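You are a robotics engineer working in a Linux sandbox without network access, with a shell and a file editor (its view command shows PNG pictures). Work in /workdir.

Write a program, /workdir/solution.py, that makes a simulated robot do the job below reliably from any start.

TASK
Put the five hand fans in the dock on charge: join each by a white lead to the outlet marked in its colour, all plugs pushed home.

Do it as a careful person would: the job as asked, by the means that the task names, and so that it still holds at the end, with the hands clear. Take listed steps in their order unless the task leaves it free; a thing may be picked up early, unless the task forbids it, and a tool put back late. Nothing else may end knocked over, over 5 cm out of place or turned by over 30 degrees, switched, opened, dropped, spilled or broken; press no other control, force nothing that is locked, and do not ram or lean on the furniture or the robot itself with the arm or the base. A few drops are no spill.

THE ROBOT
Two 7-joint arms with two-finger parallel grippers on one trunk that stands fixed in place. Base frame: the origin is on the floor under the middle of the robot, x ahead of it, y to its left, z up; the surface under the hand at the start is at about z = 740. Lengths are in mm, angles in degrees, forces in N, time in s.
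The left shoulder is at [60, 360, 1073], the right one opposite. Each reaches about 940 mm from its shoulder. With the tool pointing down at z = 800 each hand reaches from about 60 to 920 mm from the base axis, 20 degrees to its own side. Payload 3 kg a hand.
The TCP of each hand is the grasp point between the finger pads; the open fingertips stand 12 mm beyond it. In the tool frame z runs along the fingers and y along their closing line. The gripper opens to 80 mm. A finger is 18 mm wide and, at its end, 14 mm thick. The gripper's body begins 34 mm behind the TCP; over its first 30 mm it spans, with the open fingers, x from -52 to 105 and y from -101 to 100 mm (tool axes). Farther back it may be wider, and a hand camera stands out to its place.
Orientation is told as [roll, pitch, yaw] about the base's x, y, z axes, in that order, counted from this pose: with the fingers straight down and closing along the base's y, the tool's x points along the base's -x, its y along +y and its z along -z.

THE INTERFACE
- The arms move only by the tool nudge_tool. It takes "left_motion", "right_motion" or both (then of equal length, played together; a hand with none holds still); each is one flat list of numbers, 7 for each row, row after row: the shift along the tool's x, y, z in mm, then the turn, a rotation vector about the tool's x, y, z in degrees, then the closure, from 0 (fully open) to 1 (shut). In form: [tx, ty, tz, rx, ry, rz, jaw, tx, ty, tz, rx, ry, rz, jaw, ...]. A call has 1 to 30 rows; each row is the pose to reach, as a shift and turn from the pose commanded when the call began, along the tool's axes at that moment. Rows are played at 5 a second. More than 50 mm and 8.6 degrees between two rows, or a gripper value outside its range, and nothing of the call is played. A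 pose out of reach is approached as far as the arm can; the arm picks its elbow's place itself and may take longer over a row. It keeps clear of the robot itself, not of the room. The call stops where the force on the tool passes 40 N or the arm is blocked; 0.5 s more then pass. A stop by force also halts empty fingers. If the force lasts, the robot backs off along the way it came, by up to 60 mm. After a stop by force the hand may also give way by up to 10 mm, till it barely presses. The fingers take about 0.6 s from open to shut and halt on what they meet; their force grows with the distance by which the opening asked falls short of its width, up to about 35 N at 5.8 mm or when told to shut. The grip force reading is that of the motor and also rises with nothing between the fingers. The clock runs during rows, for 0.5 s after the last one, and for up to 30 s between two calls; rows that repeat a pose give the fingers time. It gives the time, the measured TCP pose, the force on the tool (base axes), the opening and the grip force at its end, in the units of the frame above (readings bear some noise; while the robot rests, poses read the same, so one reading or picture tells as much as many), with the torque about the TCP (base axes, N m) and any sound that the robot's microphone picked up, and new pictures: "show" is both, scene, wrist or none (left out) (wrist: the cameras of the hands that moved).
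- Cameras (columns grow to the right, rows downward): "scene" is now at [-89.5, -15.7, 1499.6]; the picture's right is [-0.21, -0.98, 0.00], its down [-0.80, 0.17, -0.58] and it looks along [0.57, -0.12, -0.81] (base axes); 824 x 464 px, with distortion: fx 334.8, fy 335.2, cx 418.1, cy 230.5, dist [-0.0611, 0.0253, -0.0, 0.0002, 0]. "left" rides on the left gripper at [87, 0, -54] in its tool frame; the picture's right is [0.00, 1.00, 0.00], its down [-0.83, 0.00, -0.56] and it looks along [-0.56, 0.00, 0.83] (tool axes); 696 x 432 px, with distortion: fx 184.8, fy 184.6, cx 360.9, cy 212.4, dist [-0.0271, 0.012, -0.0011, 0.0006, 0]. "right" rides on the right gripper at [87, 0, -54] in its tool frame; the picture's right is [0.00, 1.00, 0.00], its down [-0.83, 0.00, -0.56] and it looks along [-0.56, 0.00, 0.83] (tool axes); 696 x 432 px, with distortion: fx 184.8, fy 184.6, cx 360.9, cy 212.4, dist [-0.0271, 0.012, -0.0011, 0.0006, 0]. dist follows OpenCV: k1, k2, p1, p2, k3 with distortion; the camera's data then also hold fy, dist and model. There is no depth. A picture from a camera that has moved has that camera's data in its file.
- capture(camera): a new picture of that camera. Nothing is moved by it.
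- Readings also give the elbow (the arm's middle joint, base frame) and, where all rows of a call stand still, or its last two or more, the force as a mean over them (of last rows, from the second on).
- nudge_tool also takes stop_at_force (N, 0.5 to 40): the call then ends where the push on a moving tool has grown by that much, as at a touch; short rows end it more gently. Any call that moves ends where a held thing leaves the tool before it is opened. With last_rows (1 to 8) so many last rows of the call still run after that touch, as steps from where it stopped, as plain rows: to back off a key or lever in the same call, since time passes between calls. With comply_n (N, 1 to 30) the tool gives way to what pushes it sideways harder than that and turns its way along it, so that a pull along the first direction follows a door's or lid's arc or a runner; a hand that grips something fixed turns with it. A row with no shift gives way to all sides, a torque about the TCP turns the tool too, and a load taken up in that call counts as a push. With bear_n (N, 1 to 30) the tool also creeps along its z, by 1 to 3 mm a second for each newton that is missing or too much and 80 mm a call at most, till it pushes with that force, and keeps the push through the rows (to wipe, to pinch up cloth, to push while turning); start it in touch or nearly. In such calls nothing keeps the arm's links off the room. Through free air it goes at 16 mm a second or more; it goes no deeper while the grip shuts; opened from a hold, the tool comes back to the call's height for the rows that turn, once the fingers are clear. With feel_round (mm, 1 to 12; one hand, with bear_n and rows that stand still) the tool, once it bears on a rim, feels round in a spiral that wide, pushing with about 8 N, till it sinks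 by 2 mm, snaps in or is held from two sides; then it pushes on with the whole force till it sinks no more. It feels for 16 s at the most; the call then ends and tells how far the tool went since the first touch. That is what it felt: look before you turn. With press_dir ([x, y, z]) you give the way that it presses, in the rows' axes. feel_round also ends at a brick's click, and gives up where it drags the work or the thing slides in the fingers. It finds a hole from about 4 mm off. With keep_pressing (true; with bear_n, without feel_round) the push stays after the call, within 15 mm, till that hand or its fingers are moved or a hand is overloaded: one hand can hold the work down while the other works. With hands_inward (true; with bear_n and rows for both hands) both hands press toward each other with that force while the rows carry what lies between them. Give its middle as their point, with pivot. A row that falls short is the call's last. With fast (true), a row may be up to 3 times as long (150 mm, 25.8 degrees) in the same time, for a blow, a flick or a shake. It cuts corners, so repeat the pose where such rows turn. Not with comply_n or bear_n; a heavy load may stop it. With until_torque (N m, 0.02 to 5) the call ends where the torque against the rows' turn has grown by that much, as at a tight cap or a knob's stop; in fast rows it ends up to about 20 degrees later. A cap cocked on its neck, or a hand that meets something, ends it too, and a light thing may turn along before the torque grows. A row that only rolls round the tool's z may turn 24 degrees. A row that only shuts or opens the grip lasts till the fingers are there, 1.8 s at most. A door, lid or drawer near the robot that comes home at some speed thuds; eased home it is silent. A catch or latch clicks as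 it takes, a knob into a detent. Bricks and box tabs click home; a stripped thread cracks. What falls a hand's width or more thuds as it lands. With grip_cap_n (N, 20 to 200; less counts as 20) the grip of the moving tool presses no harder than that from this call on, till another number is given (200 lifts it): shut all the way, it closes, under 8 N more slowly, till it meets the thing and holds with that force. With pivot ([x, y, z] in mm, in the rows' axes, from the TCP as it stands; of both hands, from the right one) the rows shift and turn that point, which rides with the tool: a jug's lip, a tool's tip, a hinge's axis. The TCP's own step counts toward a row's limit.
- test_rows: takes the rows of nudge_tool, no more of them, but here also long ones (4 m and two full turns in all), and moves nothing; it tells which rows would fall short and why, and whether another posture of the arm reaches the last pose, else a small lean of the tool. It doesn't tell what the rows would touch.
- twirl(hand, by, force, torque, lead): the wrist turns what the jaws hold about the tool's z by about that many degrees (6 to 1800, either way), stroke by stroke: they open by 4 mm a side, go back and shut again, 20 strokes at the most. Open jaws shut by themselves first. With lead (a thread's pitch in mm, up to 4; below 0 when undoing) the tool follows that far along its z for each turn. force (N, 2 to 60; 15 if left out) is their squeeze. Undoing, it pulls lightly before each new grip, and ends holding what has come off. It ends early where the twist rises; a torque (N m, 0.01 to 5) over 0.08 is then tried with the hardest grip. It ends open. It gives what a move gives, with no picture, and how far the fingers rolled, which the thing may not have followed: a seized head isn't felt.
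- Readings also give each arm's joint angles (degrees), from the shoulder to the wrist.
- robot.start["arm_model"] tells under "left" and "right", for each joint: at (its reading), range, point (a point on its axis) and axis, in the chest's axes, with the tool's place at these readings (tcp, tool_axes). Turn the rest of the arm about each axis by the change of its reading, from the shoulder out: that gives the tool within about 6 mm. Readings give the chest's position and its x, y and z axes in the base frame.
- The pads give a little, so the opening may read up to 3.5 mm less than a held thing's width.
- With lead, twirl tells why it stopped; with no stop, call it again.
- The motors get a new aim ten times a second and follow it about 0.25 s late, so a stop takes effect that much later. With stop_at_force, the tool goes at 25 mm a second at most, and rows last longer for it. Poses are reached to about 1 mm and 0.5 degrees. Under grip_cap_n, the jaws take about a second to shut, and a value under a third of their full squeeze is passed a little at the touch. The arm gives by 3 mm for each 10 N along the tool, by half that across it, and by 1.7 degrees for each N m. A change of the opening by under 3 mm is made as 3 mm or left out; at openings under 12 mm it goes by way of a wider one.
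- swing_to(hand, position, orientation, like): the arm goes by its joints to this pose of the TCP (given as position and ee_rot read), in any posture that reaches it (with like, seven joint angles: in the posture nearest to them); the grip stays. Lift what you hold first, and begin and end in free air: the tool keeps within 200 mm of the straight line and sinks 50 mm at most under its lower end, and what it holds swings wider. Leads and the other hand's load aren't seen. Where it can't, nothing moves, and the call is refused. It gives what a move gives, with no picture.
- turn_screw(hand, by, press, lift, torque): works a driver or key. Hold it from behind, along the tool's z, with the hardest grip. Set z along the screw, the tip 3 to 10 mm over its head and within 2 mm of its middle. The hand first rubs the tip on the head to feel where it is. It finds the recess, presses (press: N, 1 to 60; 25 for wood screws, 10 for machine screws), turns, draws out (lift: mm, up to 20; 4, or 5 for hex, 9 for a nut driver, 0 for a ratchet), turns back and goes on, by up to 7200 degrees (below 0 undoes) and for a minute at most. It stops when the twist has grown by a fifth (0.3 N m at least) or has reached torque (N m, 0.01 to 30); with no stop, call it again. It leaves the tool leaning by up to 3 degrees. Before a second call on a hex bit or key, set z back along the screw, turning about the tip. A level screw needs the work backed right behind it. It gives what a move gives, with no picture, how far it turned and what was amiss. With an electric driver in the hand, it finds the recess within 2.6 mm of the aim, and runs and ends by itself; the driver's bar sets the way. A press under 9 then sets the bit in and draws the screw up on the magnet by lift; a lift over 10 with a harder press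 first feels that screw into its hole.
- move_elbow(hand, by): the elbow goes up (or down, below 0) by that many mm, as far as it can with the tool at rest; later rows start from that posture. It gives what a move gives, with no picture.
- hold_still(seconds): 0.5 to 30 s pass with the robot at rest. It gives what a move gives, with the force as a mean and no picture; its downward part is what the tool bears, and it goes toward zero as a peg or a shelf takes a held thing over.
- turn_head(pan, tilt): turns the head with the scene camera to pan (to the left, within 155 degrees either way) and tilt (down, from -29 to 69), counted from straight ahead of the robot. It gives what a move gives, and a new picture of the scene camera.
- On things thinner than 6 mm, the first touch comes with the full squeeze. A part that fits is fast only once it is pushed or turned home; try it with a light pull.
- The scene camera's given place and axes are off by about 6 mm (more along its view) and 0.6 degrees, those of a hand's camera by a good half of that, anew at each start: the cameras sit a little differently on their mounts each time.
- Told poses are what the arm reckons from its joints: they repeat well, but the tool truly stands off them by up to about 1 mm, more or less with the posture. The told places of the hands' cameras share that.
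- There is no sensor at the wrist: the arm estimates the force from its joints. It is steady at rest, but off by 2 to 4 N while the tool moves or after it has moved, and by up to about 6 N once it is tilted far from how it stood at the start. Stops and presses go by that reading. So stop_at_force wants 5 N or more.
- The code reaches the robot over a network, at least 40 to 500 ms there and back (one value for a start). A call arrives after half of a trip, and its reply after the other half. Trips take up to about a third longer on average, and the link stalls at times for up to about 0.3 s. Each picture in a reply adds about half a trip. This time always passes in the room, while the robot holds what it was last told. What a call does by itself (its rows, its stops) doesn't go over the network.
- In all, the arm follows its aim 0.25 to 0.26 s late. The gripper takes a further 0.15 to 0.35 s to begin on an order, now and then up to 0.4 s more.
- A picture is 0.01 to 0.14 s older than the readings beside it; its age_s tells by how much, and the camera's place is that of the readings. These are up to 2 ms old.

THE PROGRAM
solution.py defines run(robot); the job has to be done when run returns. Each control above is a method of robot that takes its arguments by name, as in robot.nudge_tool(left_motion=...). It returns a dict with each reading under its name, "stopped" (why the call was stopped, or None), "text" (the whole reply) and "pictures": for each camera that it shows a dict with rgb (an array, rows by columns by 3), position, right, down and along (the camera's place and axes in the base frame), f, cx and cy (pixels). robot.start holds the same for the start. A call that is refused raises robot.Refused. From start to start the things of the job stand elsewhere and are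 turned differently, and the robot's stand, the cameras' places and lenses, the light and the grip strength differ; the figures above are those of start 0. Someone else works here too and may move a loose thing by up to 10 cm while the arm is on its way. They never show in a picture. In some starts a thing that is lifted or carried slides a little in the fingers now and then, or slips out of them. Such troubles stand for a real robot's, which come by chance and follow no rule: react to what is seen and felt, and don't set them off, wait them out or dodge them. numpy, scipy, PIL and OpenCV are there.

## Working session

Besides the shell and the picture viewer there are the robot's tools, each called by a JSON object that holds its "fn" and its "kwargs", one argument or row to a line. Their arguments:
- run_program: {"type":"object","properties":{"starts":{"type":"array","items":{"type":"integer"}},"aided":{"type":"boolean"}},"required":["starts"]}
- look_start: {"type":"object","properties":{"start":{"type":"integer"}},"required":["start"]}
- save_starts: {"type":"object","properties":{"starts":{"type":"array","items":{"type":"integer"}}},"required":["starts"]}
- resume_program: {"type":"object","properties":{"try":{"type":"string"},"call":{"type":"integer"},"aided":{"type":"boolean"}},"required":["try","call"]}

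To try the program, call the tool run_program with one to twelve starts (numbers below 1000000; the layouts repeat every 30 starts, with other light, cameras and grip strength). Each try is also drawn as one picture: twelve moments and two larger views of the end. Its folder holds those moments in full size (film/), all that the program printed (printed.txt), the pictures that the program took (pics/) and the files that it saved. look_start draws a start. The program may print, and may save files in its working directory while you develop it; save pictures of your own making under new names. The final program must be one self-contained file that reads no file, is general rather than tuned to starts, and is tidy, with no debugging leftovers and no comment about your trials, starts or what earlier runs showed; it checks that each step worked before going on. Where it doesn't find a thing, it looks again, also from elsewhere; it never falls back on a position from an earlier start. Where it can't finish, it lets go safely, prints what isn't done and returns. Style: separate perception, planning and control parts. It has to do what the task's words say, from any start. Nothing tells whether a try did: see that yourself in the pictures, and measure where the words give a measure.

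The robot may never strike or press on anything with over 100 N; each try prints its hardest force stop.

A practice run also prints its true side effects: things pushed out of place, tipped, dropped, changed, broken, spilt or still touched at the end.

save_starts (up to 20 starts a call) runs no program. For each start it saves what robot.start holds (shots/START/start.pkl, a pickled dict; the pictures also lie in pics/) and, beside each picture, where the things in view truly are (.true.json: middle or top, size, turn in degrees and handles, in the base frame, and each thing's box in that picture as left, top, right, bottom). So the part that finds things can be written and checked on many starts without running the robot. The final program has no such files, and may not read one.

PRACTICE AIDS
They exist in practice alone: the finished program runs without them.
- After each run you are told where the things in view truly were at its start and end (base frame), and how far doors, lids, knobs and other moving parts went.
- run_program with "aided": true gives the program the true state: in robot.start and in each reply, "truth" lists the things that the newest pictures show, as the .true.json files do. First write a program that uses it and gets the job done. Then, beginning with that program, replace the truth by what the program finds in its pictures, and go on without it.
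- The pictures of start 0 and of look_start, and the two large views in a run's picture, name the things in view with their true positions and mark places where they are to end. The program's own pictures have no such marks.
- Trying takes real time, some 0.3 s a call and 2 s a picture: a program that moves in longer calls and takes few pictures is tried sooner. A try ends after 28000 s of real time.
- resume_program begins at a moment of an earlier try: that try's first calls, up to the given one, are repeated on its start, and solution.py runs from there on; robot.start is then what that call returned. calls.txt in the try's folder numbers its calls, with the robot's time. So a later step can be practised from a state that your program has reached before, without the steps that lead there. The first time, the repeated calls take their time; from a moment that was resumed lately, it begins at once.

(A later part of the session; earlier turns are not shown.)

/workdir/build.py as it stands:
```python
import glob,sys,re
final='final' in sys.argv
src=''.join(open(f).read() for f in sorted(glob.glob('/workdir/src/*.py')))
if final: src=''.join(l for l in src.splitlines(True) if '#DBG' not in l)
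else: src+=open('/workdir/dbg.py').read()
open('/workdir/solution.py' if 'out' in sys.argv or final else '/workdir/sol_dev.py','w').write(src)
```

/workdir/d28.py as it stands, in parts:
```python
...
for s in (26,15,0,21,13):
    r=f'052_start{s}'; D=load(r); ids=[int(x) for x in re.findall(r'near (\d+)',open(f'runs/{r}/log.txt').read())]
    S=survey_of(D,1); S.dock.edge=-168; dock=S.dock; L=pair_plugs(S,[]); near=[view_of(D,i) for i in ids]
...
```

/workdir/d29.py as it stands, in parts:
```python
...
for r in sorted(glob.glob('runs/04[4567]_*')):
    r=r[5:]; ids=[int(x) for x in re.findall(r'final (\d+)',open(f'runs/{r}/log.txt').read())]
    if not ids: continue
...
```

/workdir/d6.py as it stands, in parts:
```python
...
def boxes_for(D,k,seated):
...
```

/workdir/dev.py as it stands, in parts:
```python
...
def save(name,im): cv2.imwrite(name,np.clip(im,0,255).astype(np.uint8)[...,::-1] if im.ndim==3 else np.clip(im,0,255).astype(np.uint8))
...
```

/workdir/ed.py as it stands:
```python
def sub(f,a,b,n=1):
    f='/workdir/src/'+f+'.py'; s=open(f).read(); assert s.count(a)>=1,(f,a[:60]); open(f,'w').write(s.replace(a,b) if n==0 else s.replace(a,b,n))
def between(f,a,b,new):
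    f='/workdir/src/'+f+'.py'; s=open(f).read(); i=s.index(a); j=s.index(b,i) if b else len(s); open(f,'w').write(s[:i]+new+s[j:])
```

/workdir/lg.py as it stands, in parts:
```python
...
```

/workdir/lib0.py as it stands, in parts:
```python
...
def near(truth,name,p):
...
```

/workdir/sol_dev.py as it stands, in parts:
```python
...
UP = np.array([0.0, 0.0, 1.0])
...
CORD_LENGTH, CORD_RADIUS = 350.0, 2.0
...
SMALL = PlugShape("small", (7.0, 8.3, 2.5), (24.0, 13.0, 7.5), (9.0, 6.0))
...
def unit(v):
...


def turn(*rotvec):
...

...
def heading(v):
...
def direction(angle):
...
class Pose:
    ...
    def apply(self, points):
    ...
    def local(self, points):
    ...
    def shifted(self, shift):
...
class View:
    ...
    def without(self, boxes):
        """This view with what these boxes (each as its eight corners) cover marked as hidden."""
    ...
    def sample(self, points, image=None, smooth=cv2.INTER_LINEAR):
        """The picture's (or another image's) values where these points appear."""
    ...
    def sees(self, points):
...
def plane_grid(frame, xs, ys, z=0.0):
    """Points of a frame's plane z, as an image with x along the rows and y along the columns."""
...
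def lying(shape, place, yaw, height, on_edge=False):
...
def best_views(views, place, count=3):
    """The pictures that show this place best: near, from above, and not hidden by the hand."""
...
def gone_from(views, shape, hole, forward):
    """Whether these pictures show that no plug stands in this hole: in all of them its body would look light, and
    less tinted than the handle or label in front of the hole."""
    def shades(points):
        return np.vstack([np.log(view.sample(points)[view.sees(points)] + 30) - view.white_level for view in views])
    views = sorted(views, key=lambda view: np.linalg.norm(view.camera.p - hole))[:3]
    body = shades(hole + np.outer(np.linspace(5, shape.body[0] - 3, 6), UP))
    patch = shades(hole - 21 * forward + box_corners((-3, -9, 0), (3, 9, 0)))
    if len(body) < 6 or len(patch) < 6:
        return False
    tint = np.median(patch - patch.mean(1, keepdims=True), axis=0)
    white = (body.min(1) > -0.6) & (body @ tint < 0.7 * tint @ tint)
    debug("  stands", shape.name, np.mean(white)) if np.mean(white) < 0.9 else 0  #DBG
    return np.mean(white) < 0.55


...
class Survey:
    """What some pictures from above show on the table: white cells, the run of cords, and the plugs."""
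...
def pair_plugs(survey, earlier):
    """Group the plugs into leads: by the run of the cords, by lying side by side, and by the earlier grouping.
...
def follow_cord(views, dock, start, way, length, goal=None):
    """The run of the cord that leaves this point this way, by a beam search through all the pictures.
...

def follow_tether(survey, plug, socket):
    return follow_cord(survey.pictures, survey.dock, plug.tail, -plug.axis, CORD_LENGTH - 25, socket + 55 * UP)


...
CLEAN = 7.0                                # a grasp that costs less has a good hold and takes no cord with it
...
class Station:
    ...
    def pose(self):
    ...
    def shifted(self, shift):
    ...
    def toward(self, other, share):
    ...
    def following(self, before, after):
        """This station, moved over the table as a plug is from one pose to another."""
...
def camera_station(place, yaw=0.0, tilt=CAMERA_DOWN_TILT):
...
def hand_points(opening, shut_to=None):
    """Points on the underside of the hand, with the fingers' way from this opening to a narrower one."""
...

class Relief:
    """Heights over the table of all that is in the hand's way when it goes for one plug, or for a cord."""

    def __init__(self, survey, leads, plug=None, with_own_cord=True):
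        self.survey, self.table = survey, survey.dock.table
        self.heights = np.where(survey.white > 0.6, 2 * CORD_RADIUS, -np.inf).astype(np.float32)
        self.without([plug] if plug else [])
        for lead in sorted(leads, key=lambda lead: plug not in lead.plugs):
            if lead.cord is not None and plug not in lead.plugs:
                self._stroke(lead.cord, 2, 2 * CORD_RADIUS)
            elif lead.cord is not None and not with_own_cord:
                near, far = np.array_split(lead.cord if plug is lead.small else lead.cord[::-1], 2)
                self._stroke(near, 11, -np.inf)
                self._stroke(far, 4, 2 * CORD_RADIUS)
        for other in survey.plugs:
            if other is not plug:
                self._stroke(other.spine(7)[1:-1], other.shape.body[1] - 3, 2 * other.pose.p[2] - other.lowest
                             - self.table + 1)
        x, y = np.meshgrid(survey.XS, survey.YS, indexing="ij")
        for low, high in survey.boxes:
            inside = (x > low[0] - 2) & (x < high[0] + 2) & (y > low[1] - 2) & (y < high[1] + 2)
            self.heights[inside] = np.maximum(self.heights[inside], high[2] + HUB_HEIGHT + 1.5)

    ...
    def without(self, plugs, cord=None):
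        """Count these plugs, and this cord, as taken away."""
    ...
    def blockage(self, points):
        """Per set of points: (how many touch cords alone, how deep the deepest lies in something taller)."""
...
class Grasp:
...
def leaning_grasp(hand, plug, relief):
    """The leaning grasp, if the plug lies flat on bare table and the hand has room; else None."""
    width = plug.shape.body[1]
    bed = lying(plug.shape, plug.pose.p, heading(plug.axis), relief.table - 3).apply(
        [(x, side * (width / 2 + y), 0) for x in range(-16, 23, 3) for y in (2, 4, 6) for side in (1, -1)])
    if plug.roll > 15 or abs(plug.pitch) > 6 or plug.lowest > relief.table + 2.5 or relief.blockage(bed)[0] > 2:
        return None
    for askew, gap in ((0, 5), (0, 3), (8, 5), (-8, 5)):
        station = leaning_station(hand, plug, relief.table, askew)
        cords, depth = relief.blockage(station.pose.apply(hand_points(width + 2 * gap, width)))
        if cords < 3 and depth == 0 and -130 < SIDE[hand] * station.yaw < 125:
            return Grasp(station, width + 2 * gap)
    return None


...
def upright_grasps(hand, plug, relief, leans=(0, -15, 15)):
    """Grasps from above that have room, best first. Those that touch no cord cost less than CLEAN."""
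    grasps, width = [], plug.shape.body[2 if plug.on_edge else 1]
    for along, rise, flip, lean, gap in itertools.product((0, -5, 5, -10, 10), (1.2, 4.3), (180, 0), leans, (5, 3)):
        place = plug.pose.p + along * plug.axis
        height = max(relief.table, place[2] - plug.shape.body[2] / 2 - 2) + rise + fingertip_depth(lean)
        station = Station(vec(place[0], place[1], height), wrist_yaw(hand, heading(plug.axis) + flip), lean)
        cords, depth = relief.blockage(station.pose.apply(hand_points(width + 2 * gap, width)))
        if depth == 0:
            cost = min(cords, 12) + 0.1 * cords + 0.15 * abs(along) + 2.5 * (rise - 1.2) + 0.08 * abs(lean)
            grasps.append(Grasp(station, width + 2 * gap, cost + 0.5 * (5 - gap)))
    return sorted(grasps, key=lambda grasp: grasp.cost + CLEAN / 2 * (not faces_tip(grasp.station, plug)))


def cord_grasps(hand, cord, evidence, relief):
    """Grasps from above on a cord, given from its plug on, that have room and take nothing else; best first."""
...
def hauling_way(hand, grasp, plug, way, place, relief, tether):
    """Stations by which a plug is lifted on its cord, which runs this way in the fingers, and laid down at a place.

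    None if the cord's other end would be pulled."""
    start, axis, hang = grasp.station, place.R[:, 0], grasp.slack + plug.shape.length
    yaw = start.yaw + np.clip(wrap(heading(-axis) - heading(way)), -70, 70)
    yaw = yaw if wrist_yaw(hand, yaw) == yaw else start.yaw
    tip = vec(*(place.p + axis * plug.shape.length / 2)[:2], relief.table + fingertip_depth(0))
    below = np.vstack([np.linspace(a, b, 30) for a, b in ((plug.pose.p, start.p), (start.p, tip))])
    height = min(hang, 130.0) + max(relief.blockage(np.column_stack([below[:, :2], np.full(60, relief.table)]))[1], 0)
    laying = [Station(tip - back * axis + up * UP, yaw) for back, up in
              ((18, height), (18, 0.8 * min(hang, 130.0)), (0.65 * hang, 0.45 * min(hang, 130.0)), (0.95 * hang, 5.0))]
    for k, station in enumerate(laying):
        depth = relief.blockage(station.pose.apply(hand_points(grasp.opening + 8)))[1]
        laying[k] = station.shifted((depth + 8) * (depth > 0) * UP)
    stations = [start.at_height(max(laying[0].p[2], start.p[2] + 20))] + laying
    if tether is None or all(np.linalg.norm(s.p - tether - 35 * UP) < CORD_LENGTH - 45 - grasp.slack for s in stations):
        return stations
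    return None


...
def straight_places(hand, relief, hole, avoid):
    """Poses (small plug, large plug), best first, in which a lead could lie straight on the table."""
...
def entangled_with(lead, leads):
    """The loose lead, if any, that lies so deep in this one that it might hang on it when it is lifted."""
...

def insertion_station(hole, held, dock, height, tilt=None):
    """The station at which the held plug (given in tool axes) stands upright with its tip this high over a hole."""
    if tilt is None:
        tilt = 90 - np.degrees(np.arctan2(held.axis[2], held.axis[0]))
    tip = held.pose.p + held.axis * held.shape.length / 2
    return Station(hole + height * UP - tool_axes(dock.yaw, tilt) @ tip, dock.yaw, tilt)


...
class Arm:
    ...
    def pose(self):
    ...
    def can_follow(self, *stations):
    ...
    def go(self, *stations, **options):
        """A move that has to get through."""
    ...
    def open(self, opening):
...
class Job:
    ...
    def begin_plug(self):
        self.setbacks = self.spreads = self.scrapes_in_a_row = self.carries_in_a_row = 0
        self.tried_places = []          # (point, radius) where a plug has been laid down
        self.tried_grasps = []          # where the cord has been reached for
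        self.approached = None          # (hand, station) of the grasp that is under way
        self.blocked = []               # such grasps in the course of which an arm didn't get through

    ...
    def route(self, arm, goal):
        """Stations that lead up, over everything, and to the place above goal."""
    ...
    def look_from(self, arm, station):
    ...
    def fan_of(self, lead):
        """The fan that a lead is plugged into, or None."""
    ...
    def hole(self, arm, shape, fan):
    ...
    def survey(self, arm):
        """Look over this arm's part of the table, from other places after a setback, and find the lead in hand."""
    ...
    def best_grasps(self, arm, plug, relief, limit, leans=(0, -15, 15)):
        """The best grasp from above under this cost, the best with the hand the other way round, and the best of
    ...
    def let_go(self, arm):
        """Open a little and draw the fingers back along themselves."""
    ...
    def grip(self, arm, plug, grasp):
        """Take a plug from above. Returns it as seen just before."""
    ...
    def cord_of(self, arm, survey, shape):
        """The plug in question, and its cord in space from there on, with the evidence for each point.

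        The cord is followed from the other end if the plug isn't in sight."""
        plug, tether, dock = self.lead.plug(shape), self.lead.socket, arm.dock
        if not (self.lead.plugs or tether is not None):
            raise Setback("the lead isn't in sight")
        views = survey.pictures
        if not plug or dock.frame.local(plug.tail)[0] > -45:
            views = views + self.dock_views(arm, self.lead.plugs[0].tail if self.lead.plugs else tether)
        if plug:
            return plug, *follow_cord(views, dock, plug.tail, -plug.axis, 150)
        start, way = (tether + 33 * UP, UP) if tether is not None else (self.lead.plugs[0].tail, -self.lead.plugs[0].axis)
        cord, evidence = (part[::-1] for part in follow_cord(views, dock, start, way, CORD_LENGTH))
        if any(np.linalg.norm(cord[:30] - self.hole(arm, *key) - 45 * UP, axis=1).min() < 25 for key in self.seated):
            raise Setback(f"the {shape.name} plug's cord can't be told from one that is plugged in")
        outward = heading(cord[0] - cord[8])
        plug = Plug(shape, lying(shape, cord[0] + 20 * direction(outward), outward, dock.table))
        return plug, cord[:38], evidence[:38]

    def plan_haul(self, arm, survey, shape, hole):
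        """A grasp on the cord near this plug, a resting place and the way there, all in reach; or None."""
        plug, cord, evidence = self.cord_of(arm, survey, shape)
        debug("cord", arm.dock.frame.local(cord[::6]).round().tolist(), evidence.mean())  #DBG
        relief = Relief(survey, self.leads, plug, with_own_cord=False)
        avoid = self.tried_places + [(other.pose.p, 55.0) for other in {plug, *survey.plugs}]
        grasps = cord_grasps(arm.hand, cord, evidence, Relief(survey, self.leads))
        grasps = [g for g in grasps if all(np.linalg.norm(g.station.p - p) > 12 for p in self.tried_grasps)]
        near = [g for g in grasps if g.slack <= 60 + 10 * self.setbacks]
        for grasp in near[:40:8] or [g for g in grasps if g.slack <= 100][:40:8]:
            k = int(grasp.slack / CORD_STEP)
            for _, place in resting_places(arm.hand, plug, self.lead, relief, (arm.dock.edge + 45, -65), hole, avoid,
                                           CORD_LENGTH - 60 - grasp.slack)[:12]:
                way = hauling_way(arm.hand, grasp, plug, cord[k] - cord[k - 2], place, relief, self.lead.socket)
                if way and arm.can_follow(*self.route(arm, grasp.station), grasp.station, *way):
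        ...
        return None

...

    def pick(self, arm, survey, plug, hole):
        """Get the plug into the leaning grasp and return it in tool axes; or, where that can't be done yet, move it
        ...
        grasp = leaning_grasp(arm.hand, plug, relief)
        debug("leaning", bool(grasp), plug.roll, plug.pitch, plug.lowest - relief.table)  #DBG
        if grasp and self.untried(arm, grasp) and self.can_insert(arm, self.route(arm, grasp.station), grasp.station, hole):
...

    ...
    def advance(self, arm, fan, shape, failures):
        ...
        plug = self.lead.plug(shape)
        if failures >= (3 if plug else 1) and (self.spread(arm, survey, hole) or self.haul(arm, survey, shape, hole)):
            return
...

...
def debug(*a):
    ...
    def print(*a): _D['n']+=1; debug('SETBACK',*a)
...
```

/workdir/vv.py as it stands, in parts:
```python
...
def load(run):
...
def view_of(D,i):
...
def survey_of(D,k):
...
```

View /workdir/v/m1.png

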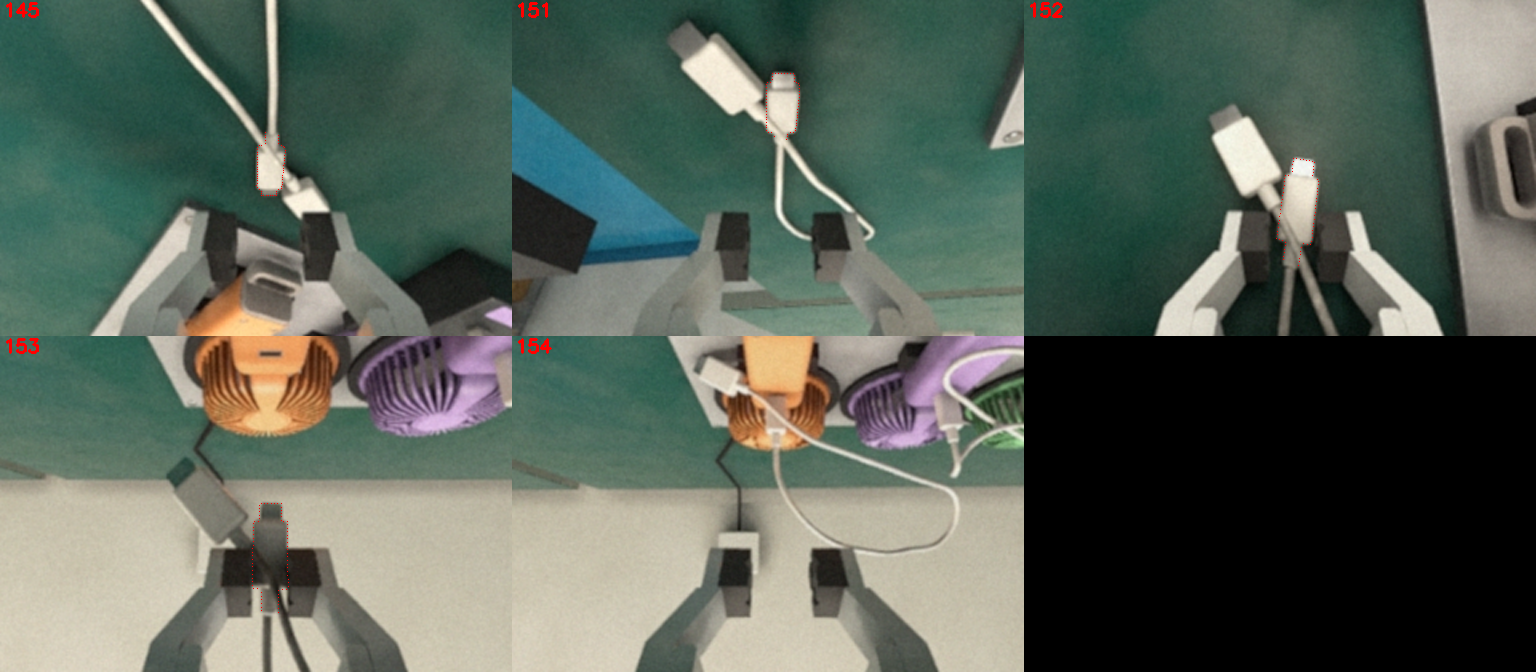

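```bash
cd /workdir && python3 lg.py 053_start27 940 1130 150; cat d6.py | head -30; cat d23.py; cat d9.py
```

```text
944 after 106
944 FAN 4 -168.0
964 survey 12 v107 2 plugs; 
964 leads *[-1,-140 -74,-125 d25c]
964 leaning False 0.01 -0.0 0.5
984 cord [[6.0, -164.0, -30.0], [15.0, -193.0, -30.0], [19.0, -222.0, -30.0], [18.0, -252.0, -30.0], [12.0, -281.0, -30.0]] 0.94
984 SETBACK the small plug can't be got at.
1004 survey 13 v117 2 plugs; 
1004 leads *[-1,-141 -74,-125 d27c]
1004 leaning False 0.01 -0.01 0.51
1024 cord [[7.0, -165.0, -30.0], [14.0, -194.0, -30.0], [19.0, -224.0, -30.0], [18.0, -254.0, -30.0], [11.0, -283.0, -30.0]] 0.94
1024 SETBACK the small plug can't be got at.
1034 ! right hand out of reach, approached as far as the arm can: row 7 (row 7: the arm is stretched; short by 39.0 mm and 5.0 degrees)
1047 survey 14 v127 2 plugs; 
1047 leads *[-1,-140 -74,-126 d22c]
1047 leaning False 0.0 -0.01 0.5
1065 cord [[6.0, -164.0, -30.0], [15.0, -193.0, -30.0], [19.0, -222.0, -31.0], [19.0, -252.0, -31.0], [12.0, -281.0, -31.0]] 0.95
1065 SETBACK the small plug can't be got at.
1088 ! left hand out of reach, approached as far as the arm can: row 3 (row 3: the arm is stretched; short by 7.0 mm and 0.0 degrees)
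1088 survey 15 v138 2 plugs; 
1088 leads *[-1,-139 -74,-125 d29c]
1100 ! left hand out of reach, approached as far as the arm can: row 3 (row 3: the arm is stretched; short by 9.0 mm and 2.0 degrees)
1108 cord [[6.0, -164.0, -30.0], [14.0, -193.0, -30.0], [19.0, -222.0, -30.0], [19.0, -252.0, -30.0], [12.0, -281.0, -30.0]] 0.9
1108 leaning False 0.01 0.0 0.5
1114 ! left hand out of reach, approached as far as the arm can: row 3 (row 3: the arm is stretched; short by 10.0 mm and 3.0 degrees)
1121 cord [[6.0, -164.0, -30.0], [14.0, -193.0, -30.0], [19.0, -222.0, -30.0], [19.0, -252.0, -30.0], [12.0, -281.0, -30.0]] 0.9
1121 SETBACK the small plug can't be got at.
1130 ! left hand out of reach, approached as far as the arm can: row 6 (row 6: the arm is stretched; short by 13.0 mm and 2.0 degrees)
from vv import *
from t_sur import show
def boxes_for(D,k,seated):
    d=D['surveys'][k]['dock']; dock=Dock(Pose(d[0],d[1]),d[2],d[3],d[4]); return dock,obstacles(dock,[dock.sockets[f] if s=='s' else dock.outlets[dock.outlet_of_fan[f]] for s,f in seated])
def at(D,t): return min(range(len(D['surveys'])),key=lambda k:abs(D['surveys'][k]['t']-t))
def why(run,items):
    D=load(run); ims=[]
    for t,hand,c,seated in items:
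        k=at(D,t); dock,b=boxes_for(D,k,seated); S=Survey([view_of(D,i) for i in D['surveys'][k]['views']],dock,b); L=pair_plugs(S,[])
        p=min(S.plugs,key=lambda p:np.linalg.norm(dock.frame.local(p.pose.p)[:2]-c)); R=Relief(S,L,p); st=leaning_station(hand,p,R.table)
        P=st.pose.apply(hand_points(p.shape.body[1]+6,p.shape.body[1]))
        print(t,p.roll,p.pitch,p.lowest,st.yaw,R.blockage(P),leaning_grasp(hand,p,R) is not None)
        im=show(S); h=np.kron(R.heights>0,np.ones((2,2),bool)); im[h]=im[h]*0.5+(100,60,0)
        bad=R.heights[S.cell(P)]>P[:,2]-R.table
        for q,bb in zip(dock.frame.local(P),bad):
            if q[2]<-25 or bb: cv2.circle(im,(int(q[1]-S.YS[0]),int(q[0]-S.XS[0])),1 if bb else 0,(255,0,0) if bb else (0,255,255),-1)
        y=int(c[1]-S.YS[0]); ims.append(cv2.resize(im[90:330,y-150:y+150],None,fx=1.4,fy=1.4))
    save('v/m.png',np.hstack(ims))
if __name__=='__main__': why('021_start1',[(201,'right',(-125,131),[('s',2)]),(563,'left',(-114,195),[('s',2),('l',2)]),(908,'right',(-91,-195),[('s',2),('l',2),('s',3)])])
from d6 import *
D=load('047_start27'); k=at(D,1018); seated=[(s,f) for s in 'sl' for f in (0,1,2,3)]; hand='right'
dock,b=boxes_for(D,k,seated); dock.edge=-168; S=Survey([view_of(D,i) for i in D['surveys'][k]['views']],dock,b); L=pair_plugs(S,[])
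for lead in L: print([(p.shape.name,dock.frame.local(p.pose.p).round(),round(heading(p.axis)),round(p.roll),round(p.pitch)) for p in lead.plugs])
lead=L[0]
plug=lead.large; R=Relief(S,L,plug); G=upright_grasps(hand,plug,R); print(len(G))
for g in G[:5]: print(g.cost,g.station,g.opening)
import cv2
h=np.clip(np.nan_to_num(R.heights,neginf=0),0,30)/30*255
cv2.imwrite('v/m.png',cv2.resize(np.hstack([h[::-1,::-1][100:,250:480],S.white[::-1,::-1][100:,250:480]*255]).astype(np.uint8),None,fx=3,fy=3,interpolation=cv2.INTER_NEAREST))
# d9.py RUN k1 k2.. : rectified survey pictures side by side
from vv import *
D=load(sys.argv[1]); ims=[]
y0,y1=(float(a) for a in sys.argv[2].split(','))
for k in map(int,sys.argv[3:]):
    e=D['surveys'][k]; d=e['dock']; dock=Dock(Pose(d[0],d[1]),d[2],d[3],d[4]); vs=[view_of(D,i) for i in e['views']]
    g=plane_grid(dock.frame,np.arange(170,-200,-1.),np.arange(y1,y0,-1.),-31); im=np.zeros(g.shape,np.float32); best=np.full(g.shape[:2],np.inf)
    for v in vs:
        r=v.camera.p-g; c=np.where(v.sees(g),(r**2).sum(2)/r[...,2],np.inf); b=c<best; best[b]=c[b]; im[b]=v.sample(g)[b]
    im=im.astype(np.uint8); cv2.putText(im,f"{k} t{e['t']:.0f}",(3,16),0,.6,(255,0,0),2); ims.append(im)
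c=max(1,int(1300/(y1-y0))); c=min(c,len(ims)); ims+=[ims[0]*0]*(-len(ims)%c); save('v/m.png',np.vstack([np.hstack(ims[i:i+c]) for i in range(0,len(ims),c)]))
```

```bash
cd /workdir && cat > d23.py <<'E'
from d6 import *
D=load('053_start27'); k=12; seated=[(s,f) for s in 'sl' for f in (0,1,2,3)]; hand='right'
dock,b=boxes_for(D,k,seated); dock.edge=-168; S=Survey([view_of(D,i) for i in D['surveys'][k]['views']],dock,b); L=pair_plugs(S,[])
for lead in L: print([(p.shape.name,dock.frame.local(p.pose.p).round(),round(heading(p.axis)),round(p.roll),round(p.pitch)) for p in lead.plugs])
lead=L[0]
for plug in lead.plugs:
  R=Relief(S,L,plug); G=upright_grasps(hand,plug,R,(0,-15,15,-32,32)); print(plug.shape.name,len(G))
  for g in G[:4]: print(round(g.cost,1),g.station,g.opening)
bare=Relief(S,L).without(lead.plugs,lead.cord)
print([dock.frame.local([a.p,b.p]).round().tolist() for a,b in straight_places(hand,bare,dock.sockets[4],[])])
plug,cord,ev=lead.small,*follow_cord(S.pictures,dock,lead.small.tail,-lead.small.axis,150)
G=cord_grasps(hand,cord,ev,Relief(S,L)); print(len(G),[(g.slack,round(g.cost)) for g in G[:10]])
E
python3 d23.py; python3 d9.py 053_start27 -450,250 12
```

```text
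[('small', array([  -2., -140.,  -30.]), 108, 0, 0), ('large', array([ -75., -126.,  -29.]), 113, 0, 0)]
small 0
large 0
[[[-110.0, -225.0, -30.0], [-110.0, 160.0, -29.0]], [[-120.0, -225.0, -30.0], [-120.0, 160.0, -29.0]], [[-120.0, -210.0, -30.0], [-120.0, 175.0, -29.0]], [[-90.0, -225.0, -30.0], [-90.0, 160.0, -29.0]], [[-110.0, 210.0, -30.0], [-110.0, -175.0, -29.0]], [[-90.0, 210.0, -30.0], [-90.0, -175.0, -29.0]], [[-60.0, 210.0, -30.0], [-60.0, -175.0, -29.0]], [[-120.0, 225.0, -30.0], [-120.0, -160.0, -29.0]], [[-120.0, -45.0, -30.0], [73.0, -378.0, -29.0]], [[-120.0, -75.0, -30.0], [-20.0, 297.0, -29.0]]]
18 [(140.0, 21), (140.0, 23), (140.0, 24), (140.0, 25), (135.0, 26), (140.0, 26), (140.0, 26), (140.0, 27), (140.0, 28), (135.0, 28)]
```

View /workdir/v/m.png

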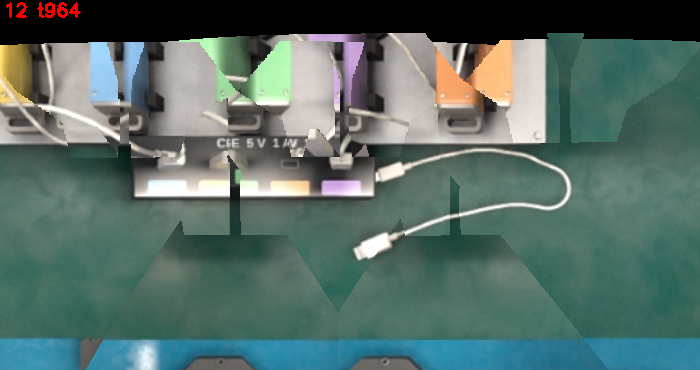

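```bash
cd /workdir && cat > e1.py <<'E'
from ed import *
sub('f_plan','''        self.without([plug] if plug else [])
''','''        self.without([plug] if plug else [])
        self.pinned = bool(plug) and any(lies_across(lead.cord, plug) for lead in leads if lead.cord is not None)
''')
sub('f_plan','''class Relief:''','''def lies_across(cord, plug):
    """Whether a cord runs over this plug's body, and so might ride along between the fingers."""
    x, y, _ = Pose(plug.pose.p, turn(0, 0, heading(plug.axis))).local(cord).T
    return plug.pitch < 3 and ((abs(x - 1) < plug.shape.body[0] / 2) & (abs(y) < plug.shape.body[1] / 2 - 3)).any()


class Relief:''')
sub('f_plan','''            grasps.append(Grasp(station, width + 2 * gap, cost + 0.5 * (5 - gap)))''','''            grasps.append(Grasp(station, width + 2 * gap, cost + 0.5 * (5 - gap) + CLEAN * relief.pinned))''')
sub('f_plan','''    if plug.roll > 15 or abs(plug.pitch) > 6 or plug.lowest > relief.table + 2.5 or relief.blockage(bed)[0] > 2:
''','''    flat = plug.roll <= 15 and abs(plug.pitch) <= 6 and plug.lowest <= relief.table + 2.5
    if not flat or relief.pinned or relief.blockage(bed)[0] > 2:
''')
sub('f_plan','''    height = min(hang, 130.0) + max(relief''','''    rise = hang if tether is None else min(hang, 130.0)
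    height = rise + max(relief''')
sub('f_plan','''              ((18, height), (18, 0.8 * min(hang, 130.0)), (0.65 * hang, 0.45 * min(hang, 130.0)), (0.95 * hang, 5.0))]''','''              ((18, height), (18, 0.8 * rise), (0.65 * hang, 0.45 * rise), (0.95 * hang, 5.0))]''')
sub('h_job','''        near = [g for g in grasps if g.slack <= 60 + 10 * self.setbacks]
        for grasp in near[:40:8] or [g for g in grasps if g.slack <= 100][:40:8]:
''','''        limits = (60 + 10 * self.setbacks, 100, CORD_LENGTH if self.lead.socket is None else 0)
        for grasp in next(filter(None, ([g for g in grasps if g.slack <= limit] for limit in limits)), [])[:40:8]:
''')
sub('h_job','''follow_cord(views, dock, plug.tail, -plug.axis, 150)''','''follow_cord(views, dock, plug.tail, -plug.axis, 190)''')
sub('h_job','''        if any(np.linalg.norm(cord[:30] - self.hole(arm, *key) - 45 * UP, axis=1).min() < 25 for key in self.seated):
''','''        others = [self.hole(arm, *key) for key in self.seated if key[1] != self.fan_of(self.lead)]
        if any(np.linalg.norm(cord[:30] - hole - 45 * UP, axis=1).min() < 25 for hole in others):
''')
sub('d_plug','np.mean(white) < 0.55','np.mean(white) < 0.35')
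E
python3 e1.py && python3 build.py && cat > d30.py <<'E'
from vv import *
from multiprocessing import Pool
def f(r):
    D=load(r); out=[]; ims=[]
    for k in range(min(len(D['surveys']),22)):
        if D['surveys'][k]['t']>1200: break
        S=survey_of(D,k)
        if sum(p.shape is SMALL for p in S.plugs)==0: continue
        L=pair_plugs(S,[])
        for l in L:
            for p in l.plugs:
                by=[o for o in L if o.cord is not None and lies_across(o.cord,p)]
                if by:
                    key=tuple(np.rint(p.pose.p[:2]/8))
                    if key in [o[0] for o in out]: continue
                    out.append((key,k,p.shape.name[0],by[0] is l))
                    v=best_views(S.pictures,p.pose.p)[0]; g=plane_grid(Pose(p.pose.p,turn(0,0,heading(p.axis))),np.arange(40,-40,-.5),np.arange(40,-40,-.5))
                    im=v.sample(g).astype(np.uint8); cv2.putText(im,f"{r[1:3]}s{r[9:]} {k}{p.shape.name[0]}{'o' if by[0] is l else ''}",(2,12),0,.45,(255,0,0),1); ims.append(im)
    return ims
R=[r[5:] for r in sorted(glob.glob('runs/04[567]_*')+glob.glob('runs/053*')+glob.glob('runs/041*'))]
with Pool(8) as P: ims=sum(P.map(f,R),[])
print(len(R),len(ims)); ims=ims[:45]; c=9; ims+=[ims[0]*0]*(-len(ims)%c); save('v/m.png',np.vstack([np.hstack(ims[i:i+c]) for i in range(0,len(ims),c)]))
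E
nproc; time OMP_NUM_THREADS=1 python3 d30.py | grep -v "^\[0\]"
```

```text
2
Still running in the background as job /tmp/bash_jobs.1000/7deec75ae033 (pid 11208).
```

View /workdir/v/m.png

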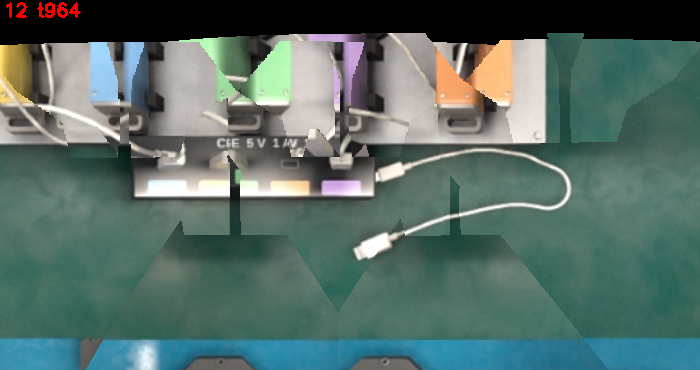

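```bash
free -g | head -2; ps aux | grep d30 | head -10 | cut -c1-110
```

```text
               total        used        free      shared  buff/cache   available
Mem:               3           2           1           0           0           1
agent    11259  0.0  0.0   4320  2684 ?        S    11:39   0:00 grep d30
```

```bash
cd /workdir && kill -- -$(cat /tmp/bash_jobs.1000/7deec75ae033/pid); cat > e1.py <<'E'
from ed import *
sub('h_job','debug("leaning", bool(grasp), plug.roll','debug("leaning", bool(grasp), "PINNED" * int(relief.pinned), plug.roll')
E
python3 e1.py; python3 build.py out; cat res.py; grep -n "" runs/053_start27/calls.txt | awk -F' ' '{print}' | grep -m3 " 94[0-9]\.\| 94[0-9] " | cut -c1-120
```

```text
# python3 res.py RUN k fan S|L x,y seated(e.g. S2,L2,S1) [all] -> solution.py that goes on before survey k; prints the call to resume from
import sys,pickle,os,numpy as np
run,k,fan,shape,xy,seated=sys.argv[1:7]; k=int(k)
D=pickle.load(open(f'runs/{run}/dbg.pkl','rb')); os.system('python3 build.py out')
st={}
for s in D['surveys']:
    v=D['views'][s['views'][-1]]; st[v['hand']]=(v['mount'].tolist(),[np.array(a).tolist() for a in s['dock']])
v=D['views'][D['surveys'][k]['views'][0]]; t=v['t']
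calls=[l.split() for l in open(f'runs/{run}/calls.txt')]
call=[c for c in calls if float(c[1])<=t+0.06 and c[3]=='nudge_tool'][-1]
open('solution.py','a').write(f'''

def run(robot):
    J=Job(robot)
    for h,(m,d) in {st}.items():
        a=J.arms[h]; a.mount=np.array(m); a.dock=Dock(Pose(np.array(d[0]),np.array(d[1])),np.array(d[2]),np.array(d[3]),d[4])
    arm=J.working=J.arms['{v['hand']}']; 
    for a in J.arms.values(): a.dock.edge=-168.0
    sh={{'S':SMALL,'L':LARGE}}; fan={fan}; shape=sh['{shape}']
    J.seated={{(sh[s[0]],int(s[1])) for s in '{seated}'.split(',') if len(s)==2}}
    try:
        S=Survey(J.survey_views(arm,SURVEY_PLACES),arm.dock,obstacles(arm.dock,[J.hole(arm,*key) for key in J.seated]))
        J.leads=pair_plugs(S,[]); at=arm.dock.frame.apply(({xy},-30))
        J.lead=min(J.leads,key=lambda l:min(np.linalg.norm(p.pose.p-at) for p in l.plugs))
        if shape is LARGE:
            p=min(S.plugs,key=lambda p:np.linalg.norm(p.pose.p-at))
            J.lead=Lead(large=p if np.linalg.norm(p.pose.p-at)<25 else None,socket=arm.dock.sockets[fan]); J.leads=[l for l in J.leads if l.small]+[J.lead]
        ok=J.seat(fan,shape)
        _print('ok',ok,'setbacks',_D['n'])
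    finally: debug_end(robot)
''')
print('call',call)
503:503 940.9 s nudge_tool
504:504 942.5 s nudge_tool
505:505 944.2 s nudge_tool
```

```bash
cd /workdir && cat > d27.py <<'E'
from vv import *
import re
ims=[]
for s in (26,15,13):
    r=f'052_start{s}'; D=load(r); ids=[int(x) for x in re.findall(r'near (\d+)',open(f'runs/{r}/log.txt').read())]
    S=survey_of(D,1); S.dock.edge=-168; dock=S.dock; L=pair_plugs(S,[]); near=[view_of(D,i) for i in ids]
    l,o=[(l,o) for l in L for o in [entangled_with(l,L)] if o][0]
    A,B=sorted((l,o),key=lambda l:np.mean([p.pose.p[0] for p in l.plugs]))
    c=dock.frame.local((l.middle+o.middle)/2); sc=2.2
    xs,ys=c[0]+np.arange(110,-110,-1/sc),c[1]+np.sign(c[1])*(-20)+np.arange(115,-115,-1/sc)
    g=plane_grid(dock.frame,xs,ys,-30); im=np.zeros(g.shape,np.float32); best=np.full(g.shape[:2],np.inf)
    for v in near+S.pictures:
        rr=v.camera.p-g; cc=np.where(v.sees(g),(rr**2).sum(2)/rr[...,2]*(0.6 if v is near[0] else 1),np.inf); b=cc<best; best[b]=cc[b]; im[b]=v.sample(g,smooth=cv2.INTER_CUBIC)[b]
    im=im.clip(0,255).astype(np.uint8)
    px=lambda p:(int((ys[0]-dock.frame.local(p)[1])*sc),int((xs[0]-dock.frame.local(p)[0])*sc))
    leg=lambda p: follow_cord(S.pictures,dock,p.tail,-p.axis,150)[0]
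    a,b=leg(A.small),leg(B.large)
    for q in a[::2]: cv2.circle(im,px(q),1,(255,0,0),-1)
    for q in b[::2]: cv2.circle(im,px(q),1,(0,0,255),-1)
    cv2.putText(im,f's{s}',(3,16),0,.6,(255,0,0),2); ims.append(im)
    print(s,[dock.frame.local(p.pose.p)[:2].round().tolist() for p in A.plugs+B.plugs],dock.frame.p.round())
save('v/m.png',np.hstack(ims))
E
python3 d27.py | grep -v '^\[0\]'
```

```text
26 [[-95.0, 163.0], [-129.0, 180.0], [-5.0, 176.0], [-43.0, 168.0]] [419.  40. 775.]
15 [[-97.0, 156.0], [-129.0, 176.0], [4.0, 210.0], [-33.0, 202.0]] [519.  88. 774.]
13 [[-93.0, -223.0], [-127.0, -238.0], [-5.0, -170.0], [-40.0, -156.0]] [ 520. -110.  774.]
```

View /workdir/v/m.png

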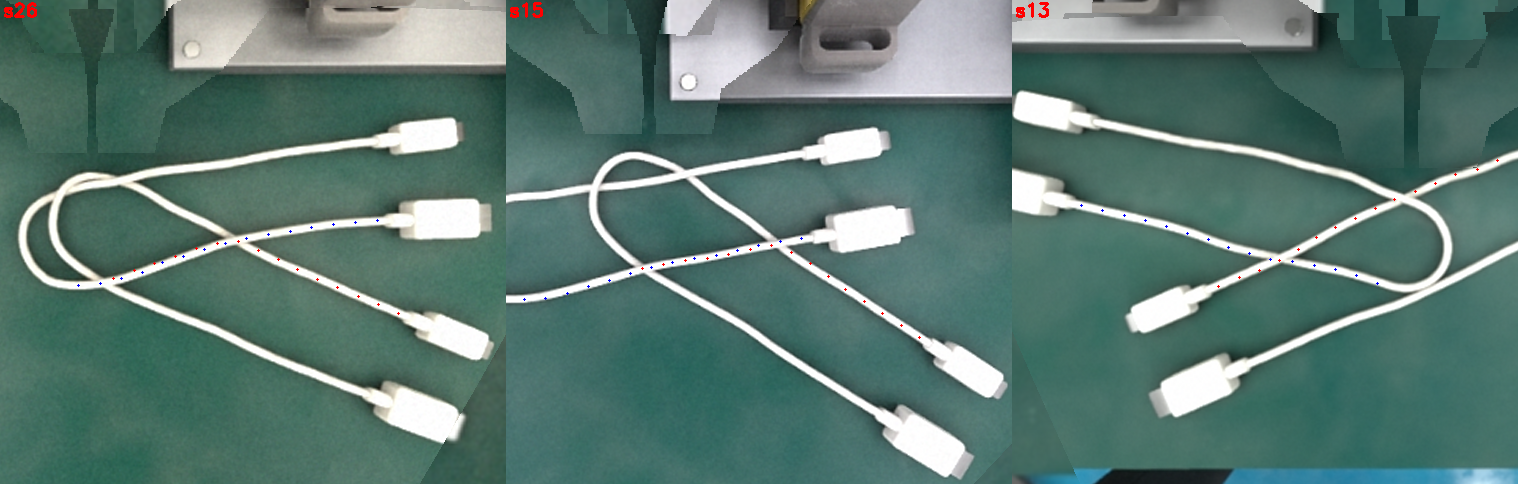

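```bash
cd /workdir && cat > e1.py <<'E'
from ed import *
sub('e_trail','''def follow_tether(''','''def first_crossing(survey, plug, other):
    """Where the cords from two plugs first cross: (point, the one's way there, the other's), or None."""
    cords = [follow_cord(survey.pictures, survey.dock, one.tail, -one.axis, 150)[0] * (1, 1, 0) for one in (plug, other)]
    meetings = np.argwhere(np.linalg.norm(cords[0][:, None] - cords[1], axis=2) < 6)
    if not len(meetings):
        return None
    ends = [cord[k] for cord, k in zip(cords, meetings[0])]
    ways = [unit(end - (cord[k - 4] if k > 3 else one.tail * (1, 1, 0)))
            for cord, k, end, one in zip(cords, meetings[0], ends, (plug, other))]
    slant = np.cross(*ways)[2]
    if abs(slant) < 0.25:
        return None
    point = ends[0] + ways[0] * np.cross(ends[1] - ends[0], ways[1])[2] / slant
    return point + (survey.dock.table + 2 * CORD_RADIUS) * UP, *ways


def cord_height(views, point, way):
    """The height of a level cord near this point, from how it shifts sideways between these pictures."""
    across, offsets, found = np.cross(UP, way), np.arange(-9, 9.01, 0.1), []
    grid = point + offsets[:, None, None] * across + np.arange(-4, 5)[:, None] * way
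    for view in views:
        profile = -ndimage.gaussian_filter1d(view.sample(grid, view.whiteness).mean(1), 16, order=2)
        ray = point - view.camera.p
        found.append((ray @ across / -ray[2], offsets[np.argmax(profile - (abs(offsets) > 4.5))]))
    return point[2] + np.polyfit(*np.transpose(found), 1)[0]


def lies_under(views, point, way, other_way):
    """Whether the cord that passes a crossing this way lies lower, to both sides of it, than the other one."""
    span = 8 / abs(np.cross(way, other_way)[2])
    own, other = (np.mean([cord_height(views, point + side * span * along, along) for side in (1, -1)])
                  for along in (way, other_way))
    debug("heights", own - point[2] + 4, other - point[2] + 4)  #DBG
    return own < other - 0.5


def follow_tether(''')
E
python3 e1.py; python3 build.py; cat > d28.py <<'E'
from vv import *
import re
for s in (26,15,0,21,13):
    r=f'052_start{s}'; D=load(r); ids=[int(x) for x in re.findall(r'near (\d+)',open(f'runs/{r}/log.txt').read())]
    S=survey_of(D,1); S.dock.edge=-168; dock=S.dock; L=pair_plugs(S,[]); near=[view_of(D,i) for i in ids]
    l,o=[(l,o) for l in L for o in [entangled_with(l,L)] if o][0]
    A,B=sorted((l,o),key=lambda l:np.mean([p.pose.p[0] for p in l.plugs]))
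    c=first_crossing(S,A.small,B.large)
    print(s,c and (dock.frame.local(c[0]),heading(c[1]),heading(c[2])))
    if c: print(lies_under(near[1:],*c), lies_under([v for v in S.pictures if np.linalg.norm(v.camera.p-c[0])<330],*c))
E
python3 d28.py | grep -v overlaps
```

```text
26 (array([-52.51, 259.33, -30.  ]), np.float64(64.34641254177447), np.float64(100.26882167313009))
[0] heights 2.3 5.15
[0] heights 1.95 4.97
True True
15 (array([-39.76, 241.75, -30.  ]), np.float64(56.77902339319259), np.float64(98.96321805966365))
[0] heights 2.54 5.38
[0] heights 1.36 2.38
True True
0 (array([-69.38, 341.02, -30.  ]), np.float64(72.5096564145745), np.float64(108.81030009955501))
[0] heights 5.77 2.23
[0] heights 6.93 3.41
False False
21 (array([-71.08, 225.61, -30.  ]), np.float64(74.98600116477107), np.float64(128.79471354078746))
[0] heights 6.05 4.04
[0] heights 6.05 3.41
False False
13 (array([ -72.46, -272.74,  -30.  ]), np.float64(-68.27350616968121), np.float64(-108.58656745035678))
[0] heights 5.11 2.58
[0] heights 4.99 2.37
False False
```

```bash
cd /workdir && cat > e1.py <<'E'
from ed import *
sub('f_plan','''def insertion_station(''','''def unfolding_ways(start, plug, beside, relief):
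    """Ways, best first, to open the U of a lead: its plug, gripped from above, is swung round the U's bend, over
    the plug that lies beside it. Each is (the plug's place, stations)."""
    dock, bend = relief.survey.dock, plug.tail - 165 * plug.axis
    sense, ways = np.sign(np.cross(plug.axis, beside.pose.p - plug.pose.p)[2]), []
    for radius, swing in itertools.product((160, 135, 110, 85), (160, 145, 130, 115)):
        yaw = heading(plug.axis) + sense * swing
        place = lying(plug.shape, bend + radius * direction(yaw), yaw, relief.table)
        end = start.following(plug.pose, place)
        on_table = abs(place.p[1]) < 545 and dock.frame.local(place.p)[0] > dock.edge + 25
        if on_table and relief.blockage(end.pose.apply(hand_points(30.0)))[1] == 0:
            ways.append((place, [start.toward(end, share).shifted(height * UP) for share, height in
                                 ((0, 40), (0.2, 100), (0.5, 145), (0.8, 100), (1, 30), (1, 3))]))
    return ways


def insertion_station(''')
sub('h_job','''    def pick(self, arm''','''    def unhitch(self, arm, survey):
        """Where the lead lies deep in another, and under that one's front leg, either might hook the other when it
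        is lifted. That leg is then laid aside, and the other lead is taken first."""
        other = not self.hitch_ruled_out and entangled_with(self.lead, self.leads)
        crossing = other and other.large and self.lead.small and first_crossing(survey, self.lead.small, other.large)
        if not crossing:
            return False
        views = [self.look_from(arm, camera_station(crossing[0] + (x, y, 135), arm.dock.yaw))
                 for x, y in ((0, -45), (-50, 0), (0, 45), (45, 0))]
        plug, relief = other.large, Relief(survey, self.leads, other.large)
        for grasp in self.best_grasps(arm, plug, relief, 2 * CLEAN) if lies_under(views, *crossing) else []:
            for place, way in unfolding_ways(grasp.station, plug, self.lead.small, relief):
                if arm.can_follow(*self.route(arm, grasp.station), grasp.station, *way):
                    debug("unfold", grasp.cost, grasp.station.angles, arm.dock.frame.local(place.p), way[-1].angles)  #DBG
                    self.grip(arm, plug, grasp)
                    arm.go(*way, step=12, rest=0)
                    plug.pose, other.cord, self.lead, self.hitch_ruled_out = place, None, other, True
                    self.let_go(arm)
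                    return True
        self.hitch_ruled_out = True
        return False

    def pick(self, arm''')
sub('h_job','''        if failures >= (3 if plug else 1)''','''        if self.unhitch(arm, survey):
            return
        if failures >= (3 if plug else 1)''')
sub('h_job','''        self.tried_places = []  ''','''        self.hitch_ruled_out = False
        self.tried_places = []  ''')
E
python3 e1.py; python3 build.py; python3 build.py out; cat > d28.py <<'E'
from vv import *
for s in (26,15):
    r=f'052_start{s}'; D=load(r)
    S=survey_of(D,1); S.dock.edge=-168; dock=S.dock; L=pair_plugs(S,[])
    l,o=[(l,o) for l in L for o in [entangled_with(l,L)] if o][0]
    A,B=sorted((l,o),key=lambda l:np.mean([p.pose.p[0] for p in l.plugs]))
    R=Relief(S,L,B.large); g=upright_grasps('left',B.large,R)[0]; print(g)
    for p,w in unfolding_ways(g.station,B.large,A.small,R)[:3]: print(dock.frame.local(p.p).round(),w[-1].angles)
E
python3 d28.py | grep -v overlaps
```

```text
Grasp(station=Station(p=array([376.74, 208.11, 753.72]), yaw=np.float64(91.2943226467583), tilt=0, roll=0.0), opening=27.0, cost=np.float64(0.0), slack=0.0)
[-142.  485.  -29.] [-53.71   0.     0.  ]
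[-96. 482. -29.] [-68.71   0.     0.  ]
[-127.  465.  -29.] [-53.71   0.     0.  ]
Grasp(station=Station(p=array([486.73, 285.76, 753.61]), yaw=np.float64(98.9632180596638), tilt=0, roll=0.0), opening=27.0, cost=np.float64(0.75), slack=0.0)
[-122.  449.  -29.] [-46.04   0.     0.  ]
[-136.  432.  -29.] [-31.04   0.     0.  ]
```

{"fn": "run_program", "kwargs": {
  "starts": [26,15],
  "aided": true
}}

```text
start 26: the program ran to its end; ended at 1723 s after 1045 calls; force stops 1, the hardest at 40 N; side effects: none; picture: runs/054_start26/film.png
truly, at the start (base frame, mm): white lead middle [380.0, 321.0, 745.0]; large plug middle [377.0, 209.0, 744.0], turned -178.0 degrees; small plug middle [415.0, 217.0, 744.0], turned -174.0 degrees; white lead middle [351.0, 312.0, 743.0]; large plug middle [290.0, 220.0, 744.0], turned 160.0 degrees; small plug middle [325.0, 203.0, 744.0], turned 157.0 degrees; white lead middle [261.0, -14.0, 742.0]; large plug middle [294.0, 92.0, 744.0], turned -27.0 degrees; small plug middle [328.0, 75.0, 744.0], turned -27.0 degrees; white lead middle [429.0, -277.0, 742.0]; large plug middle [385.0, -178.0, 744.0], turned 20.0 degrees; small plug middle [420.0, -165.0, 744.0], turned 20.0 degrees; white lead middle [336.0, -281.0, 742.0]; large plug middle [299.0, -176.0, 744.0], turned 10.0 degrees; small plug middle [336.0, -169.0, 744.0], turned 10.0 degrees; orange hand fan middle [547.0, -180.0, 769.0], turned -90.0 degrees
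truly, at the end (base frame, mm): white lead middle [427.0, 214.0, 752.0]; large plug middle [313.0, 202.0, 749.0], turned -85.0 degrees; small plug middle [325.0, 216.0, 744.0], turned -90.0 degrees; white lead middle [487.0, 182.0, 794.0]; large plug middle [420.0, 130.0, 788.0], turned -89.0 degrees; small plug middle [538.0, 150.0, 794.0], turned 91.0 degrees; white lead middle [488.0, 75.0, 797.0]; large plug middle [420.0, 40.0, 788.0], turned -90.0 degrees; small plug middle [537.0, 40.0, 794.0], turned 90.0 degrees; white lead middle [476.0, 193.0, 800.0]; large plug middle [421.0, 85.0, 788.0], turned -90.0 degrees; small plug middle [537.0, 261.0, 794.0], turned 90.0 degrees; white lead middle [490.0, -107.0, 799.0]; large plug middle [420.0, -50.0, 788.0], turned 89.0 degrees; small plug middle [537.0, -69.0, 794.0], turned 89.0 degrees; yellow hand fan middle [546.0, 261.0, 769.0], turned -90.0 degrees
seated 8 setbacks 15

start 15: the program ran to its end; ended at 2950 s after 1534 calls; force stops 0; side effects: none; picture: runs/054_start15/film.png
truly, at the start (base frame, mm): white lead middle [486.0, 404.0, 744.0]; large plug middle [487.0, 293.0, 745.0], turned -170.0 degrees; small plug middle [524.0, 300.0, 744.0], turned -171.0 degrees; white lead middle [467.0, 347.0, 743.0]; large plug middle [391.0, 266.0, 744.0], turned 149.0 degrees; small plug middle [424.0, 246.0, 744.0], turned 147.0 degrees; white lead middle [458.0, -2.0, 750.0]; large plug middle [414.0, 30.0, 744.0], turned 29.0 degrees; small plug middle [448.0, 48.0, 744.0], turned 28.0 degrees; white lead middle [512.0, -218.0, 742.0]; large plug middle [490.0, -109.0, 744.0], turned 2.0 degrees; small plug middle [528.0, -108.0, 744.0], turned 2.0 degrees; white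 lead middle [407.0, -182.0, 742.0]; large plug middle [411.0, -71.0, 744.0], turned -12.0 degrees; small plug middle [448.0, -78.0, 744.0], turned -12.0 degrees; yellow hand fan middle [647.0, 310.0, 769.0], turned -90.0 degrees
truly, at the end (base frame, mm): white lead middle [605.0, 192.0, 819.0]; large plug middle [520.0, 180.0, 788.0], turned 90.0 degrees; small plug middle [636.0, 200.0, 794.0], turned -92.0 degrees; white lead middle [572.0, 237.0, 830.0]; large plug middle [519.0, 135.0, 788.0], turned 91.0 degrees; small plug middle [637.0, 310.0, 794.0], turned 91.0 degrees; white lead middle [578.0, 75.0, 817.0]; large plug middle [520.0, 90.0, 788.0], turned -88.0 degrees; small plug middle [636.0, 92.0, 796.0], turned -91.0 degrees; white lead middle [608.0, -45.0, 818.0]; large plug middle [521.0, 45.0, 788.0], turned -90.0 degrees; small plug middle [637.0, -131.0, 794.0], turned 90.0 degrees; white lead middle [599.0, -56.0, 798.0]; large plug middle [520.0, 1.0, 788.0], turned 89.0 degrees; small plug middle [637.0, -20.0, 794.0], turned 89.0 degrees
seated 10 setbacks 8
```

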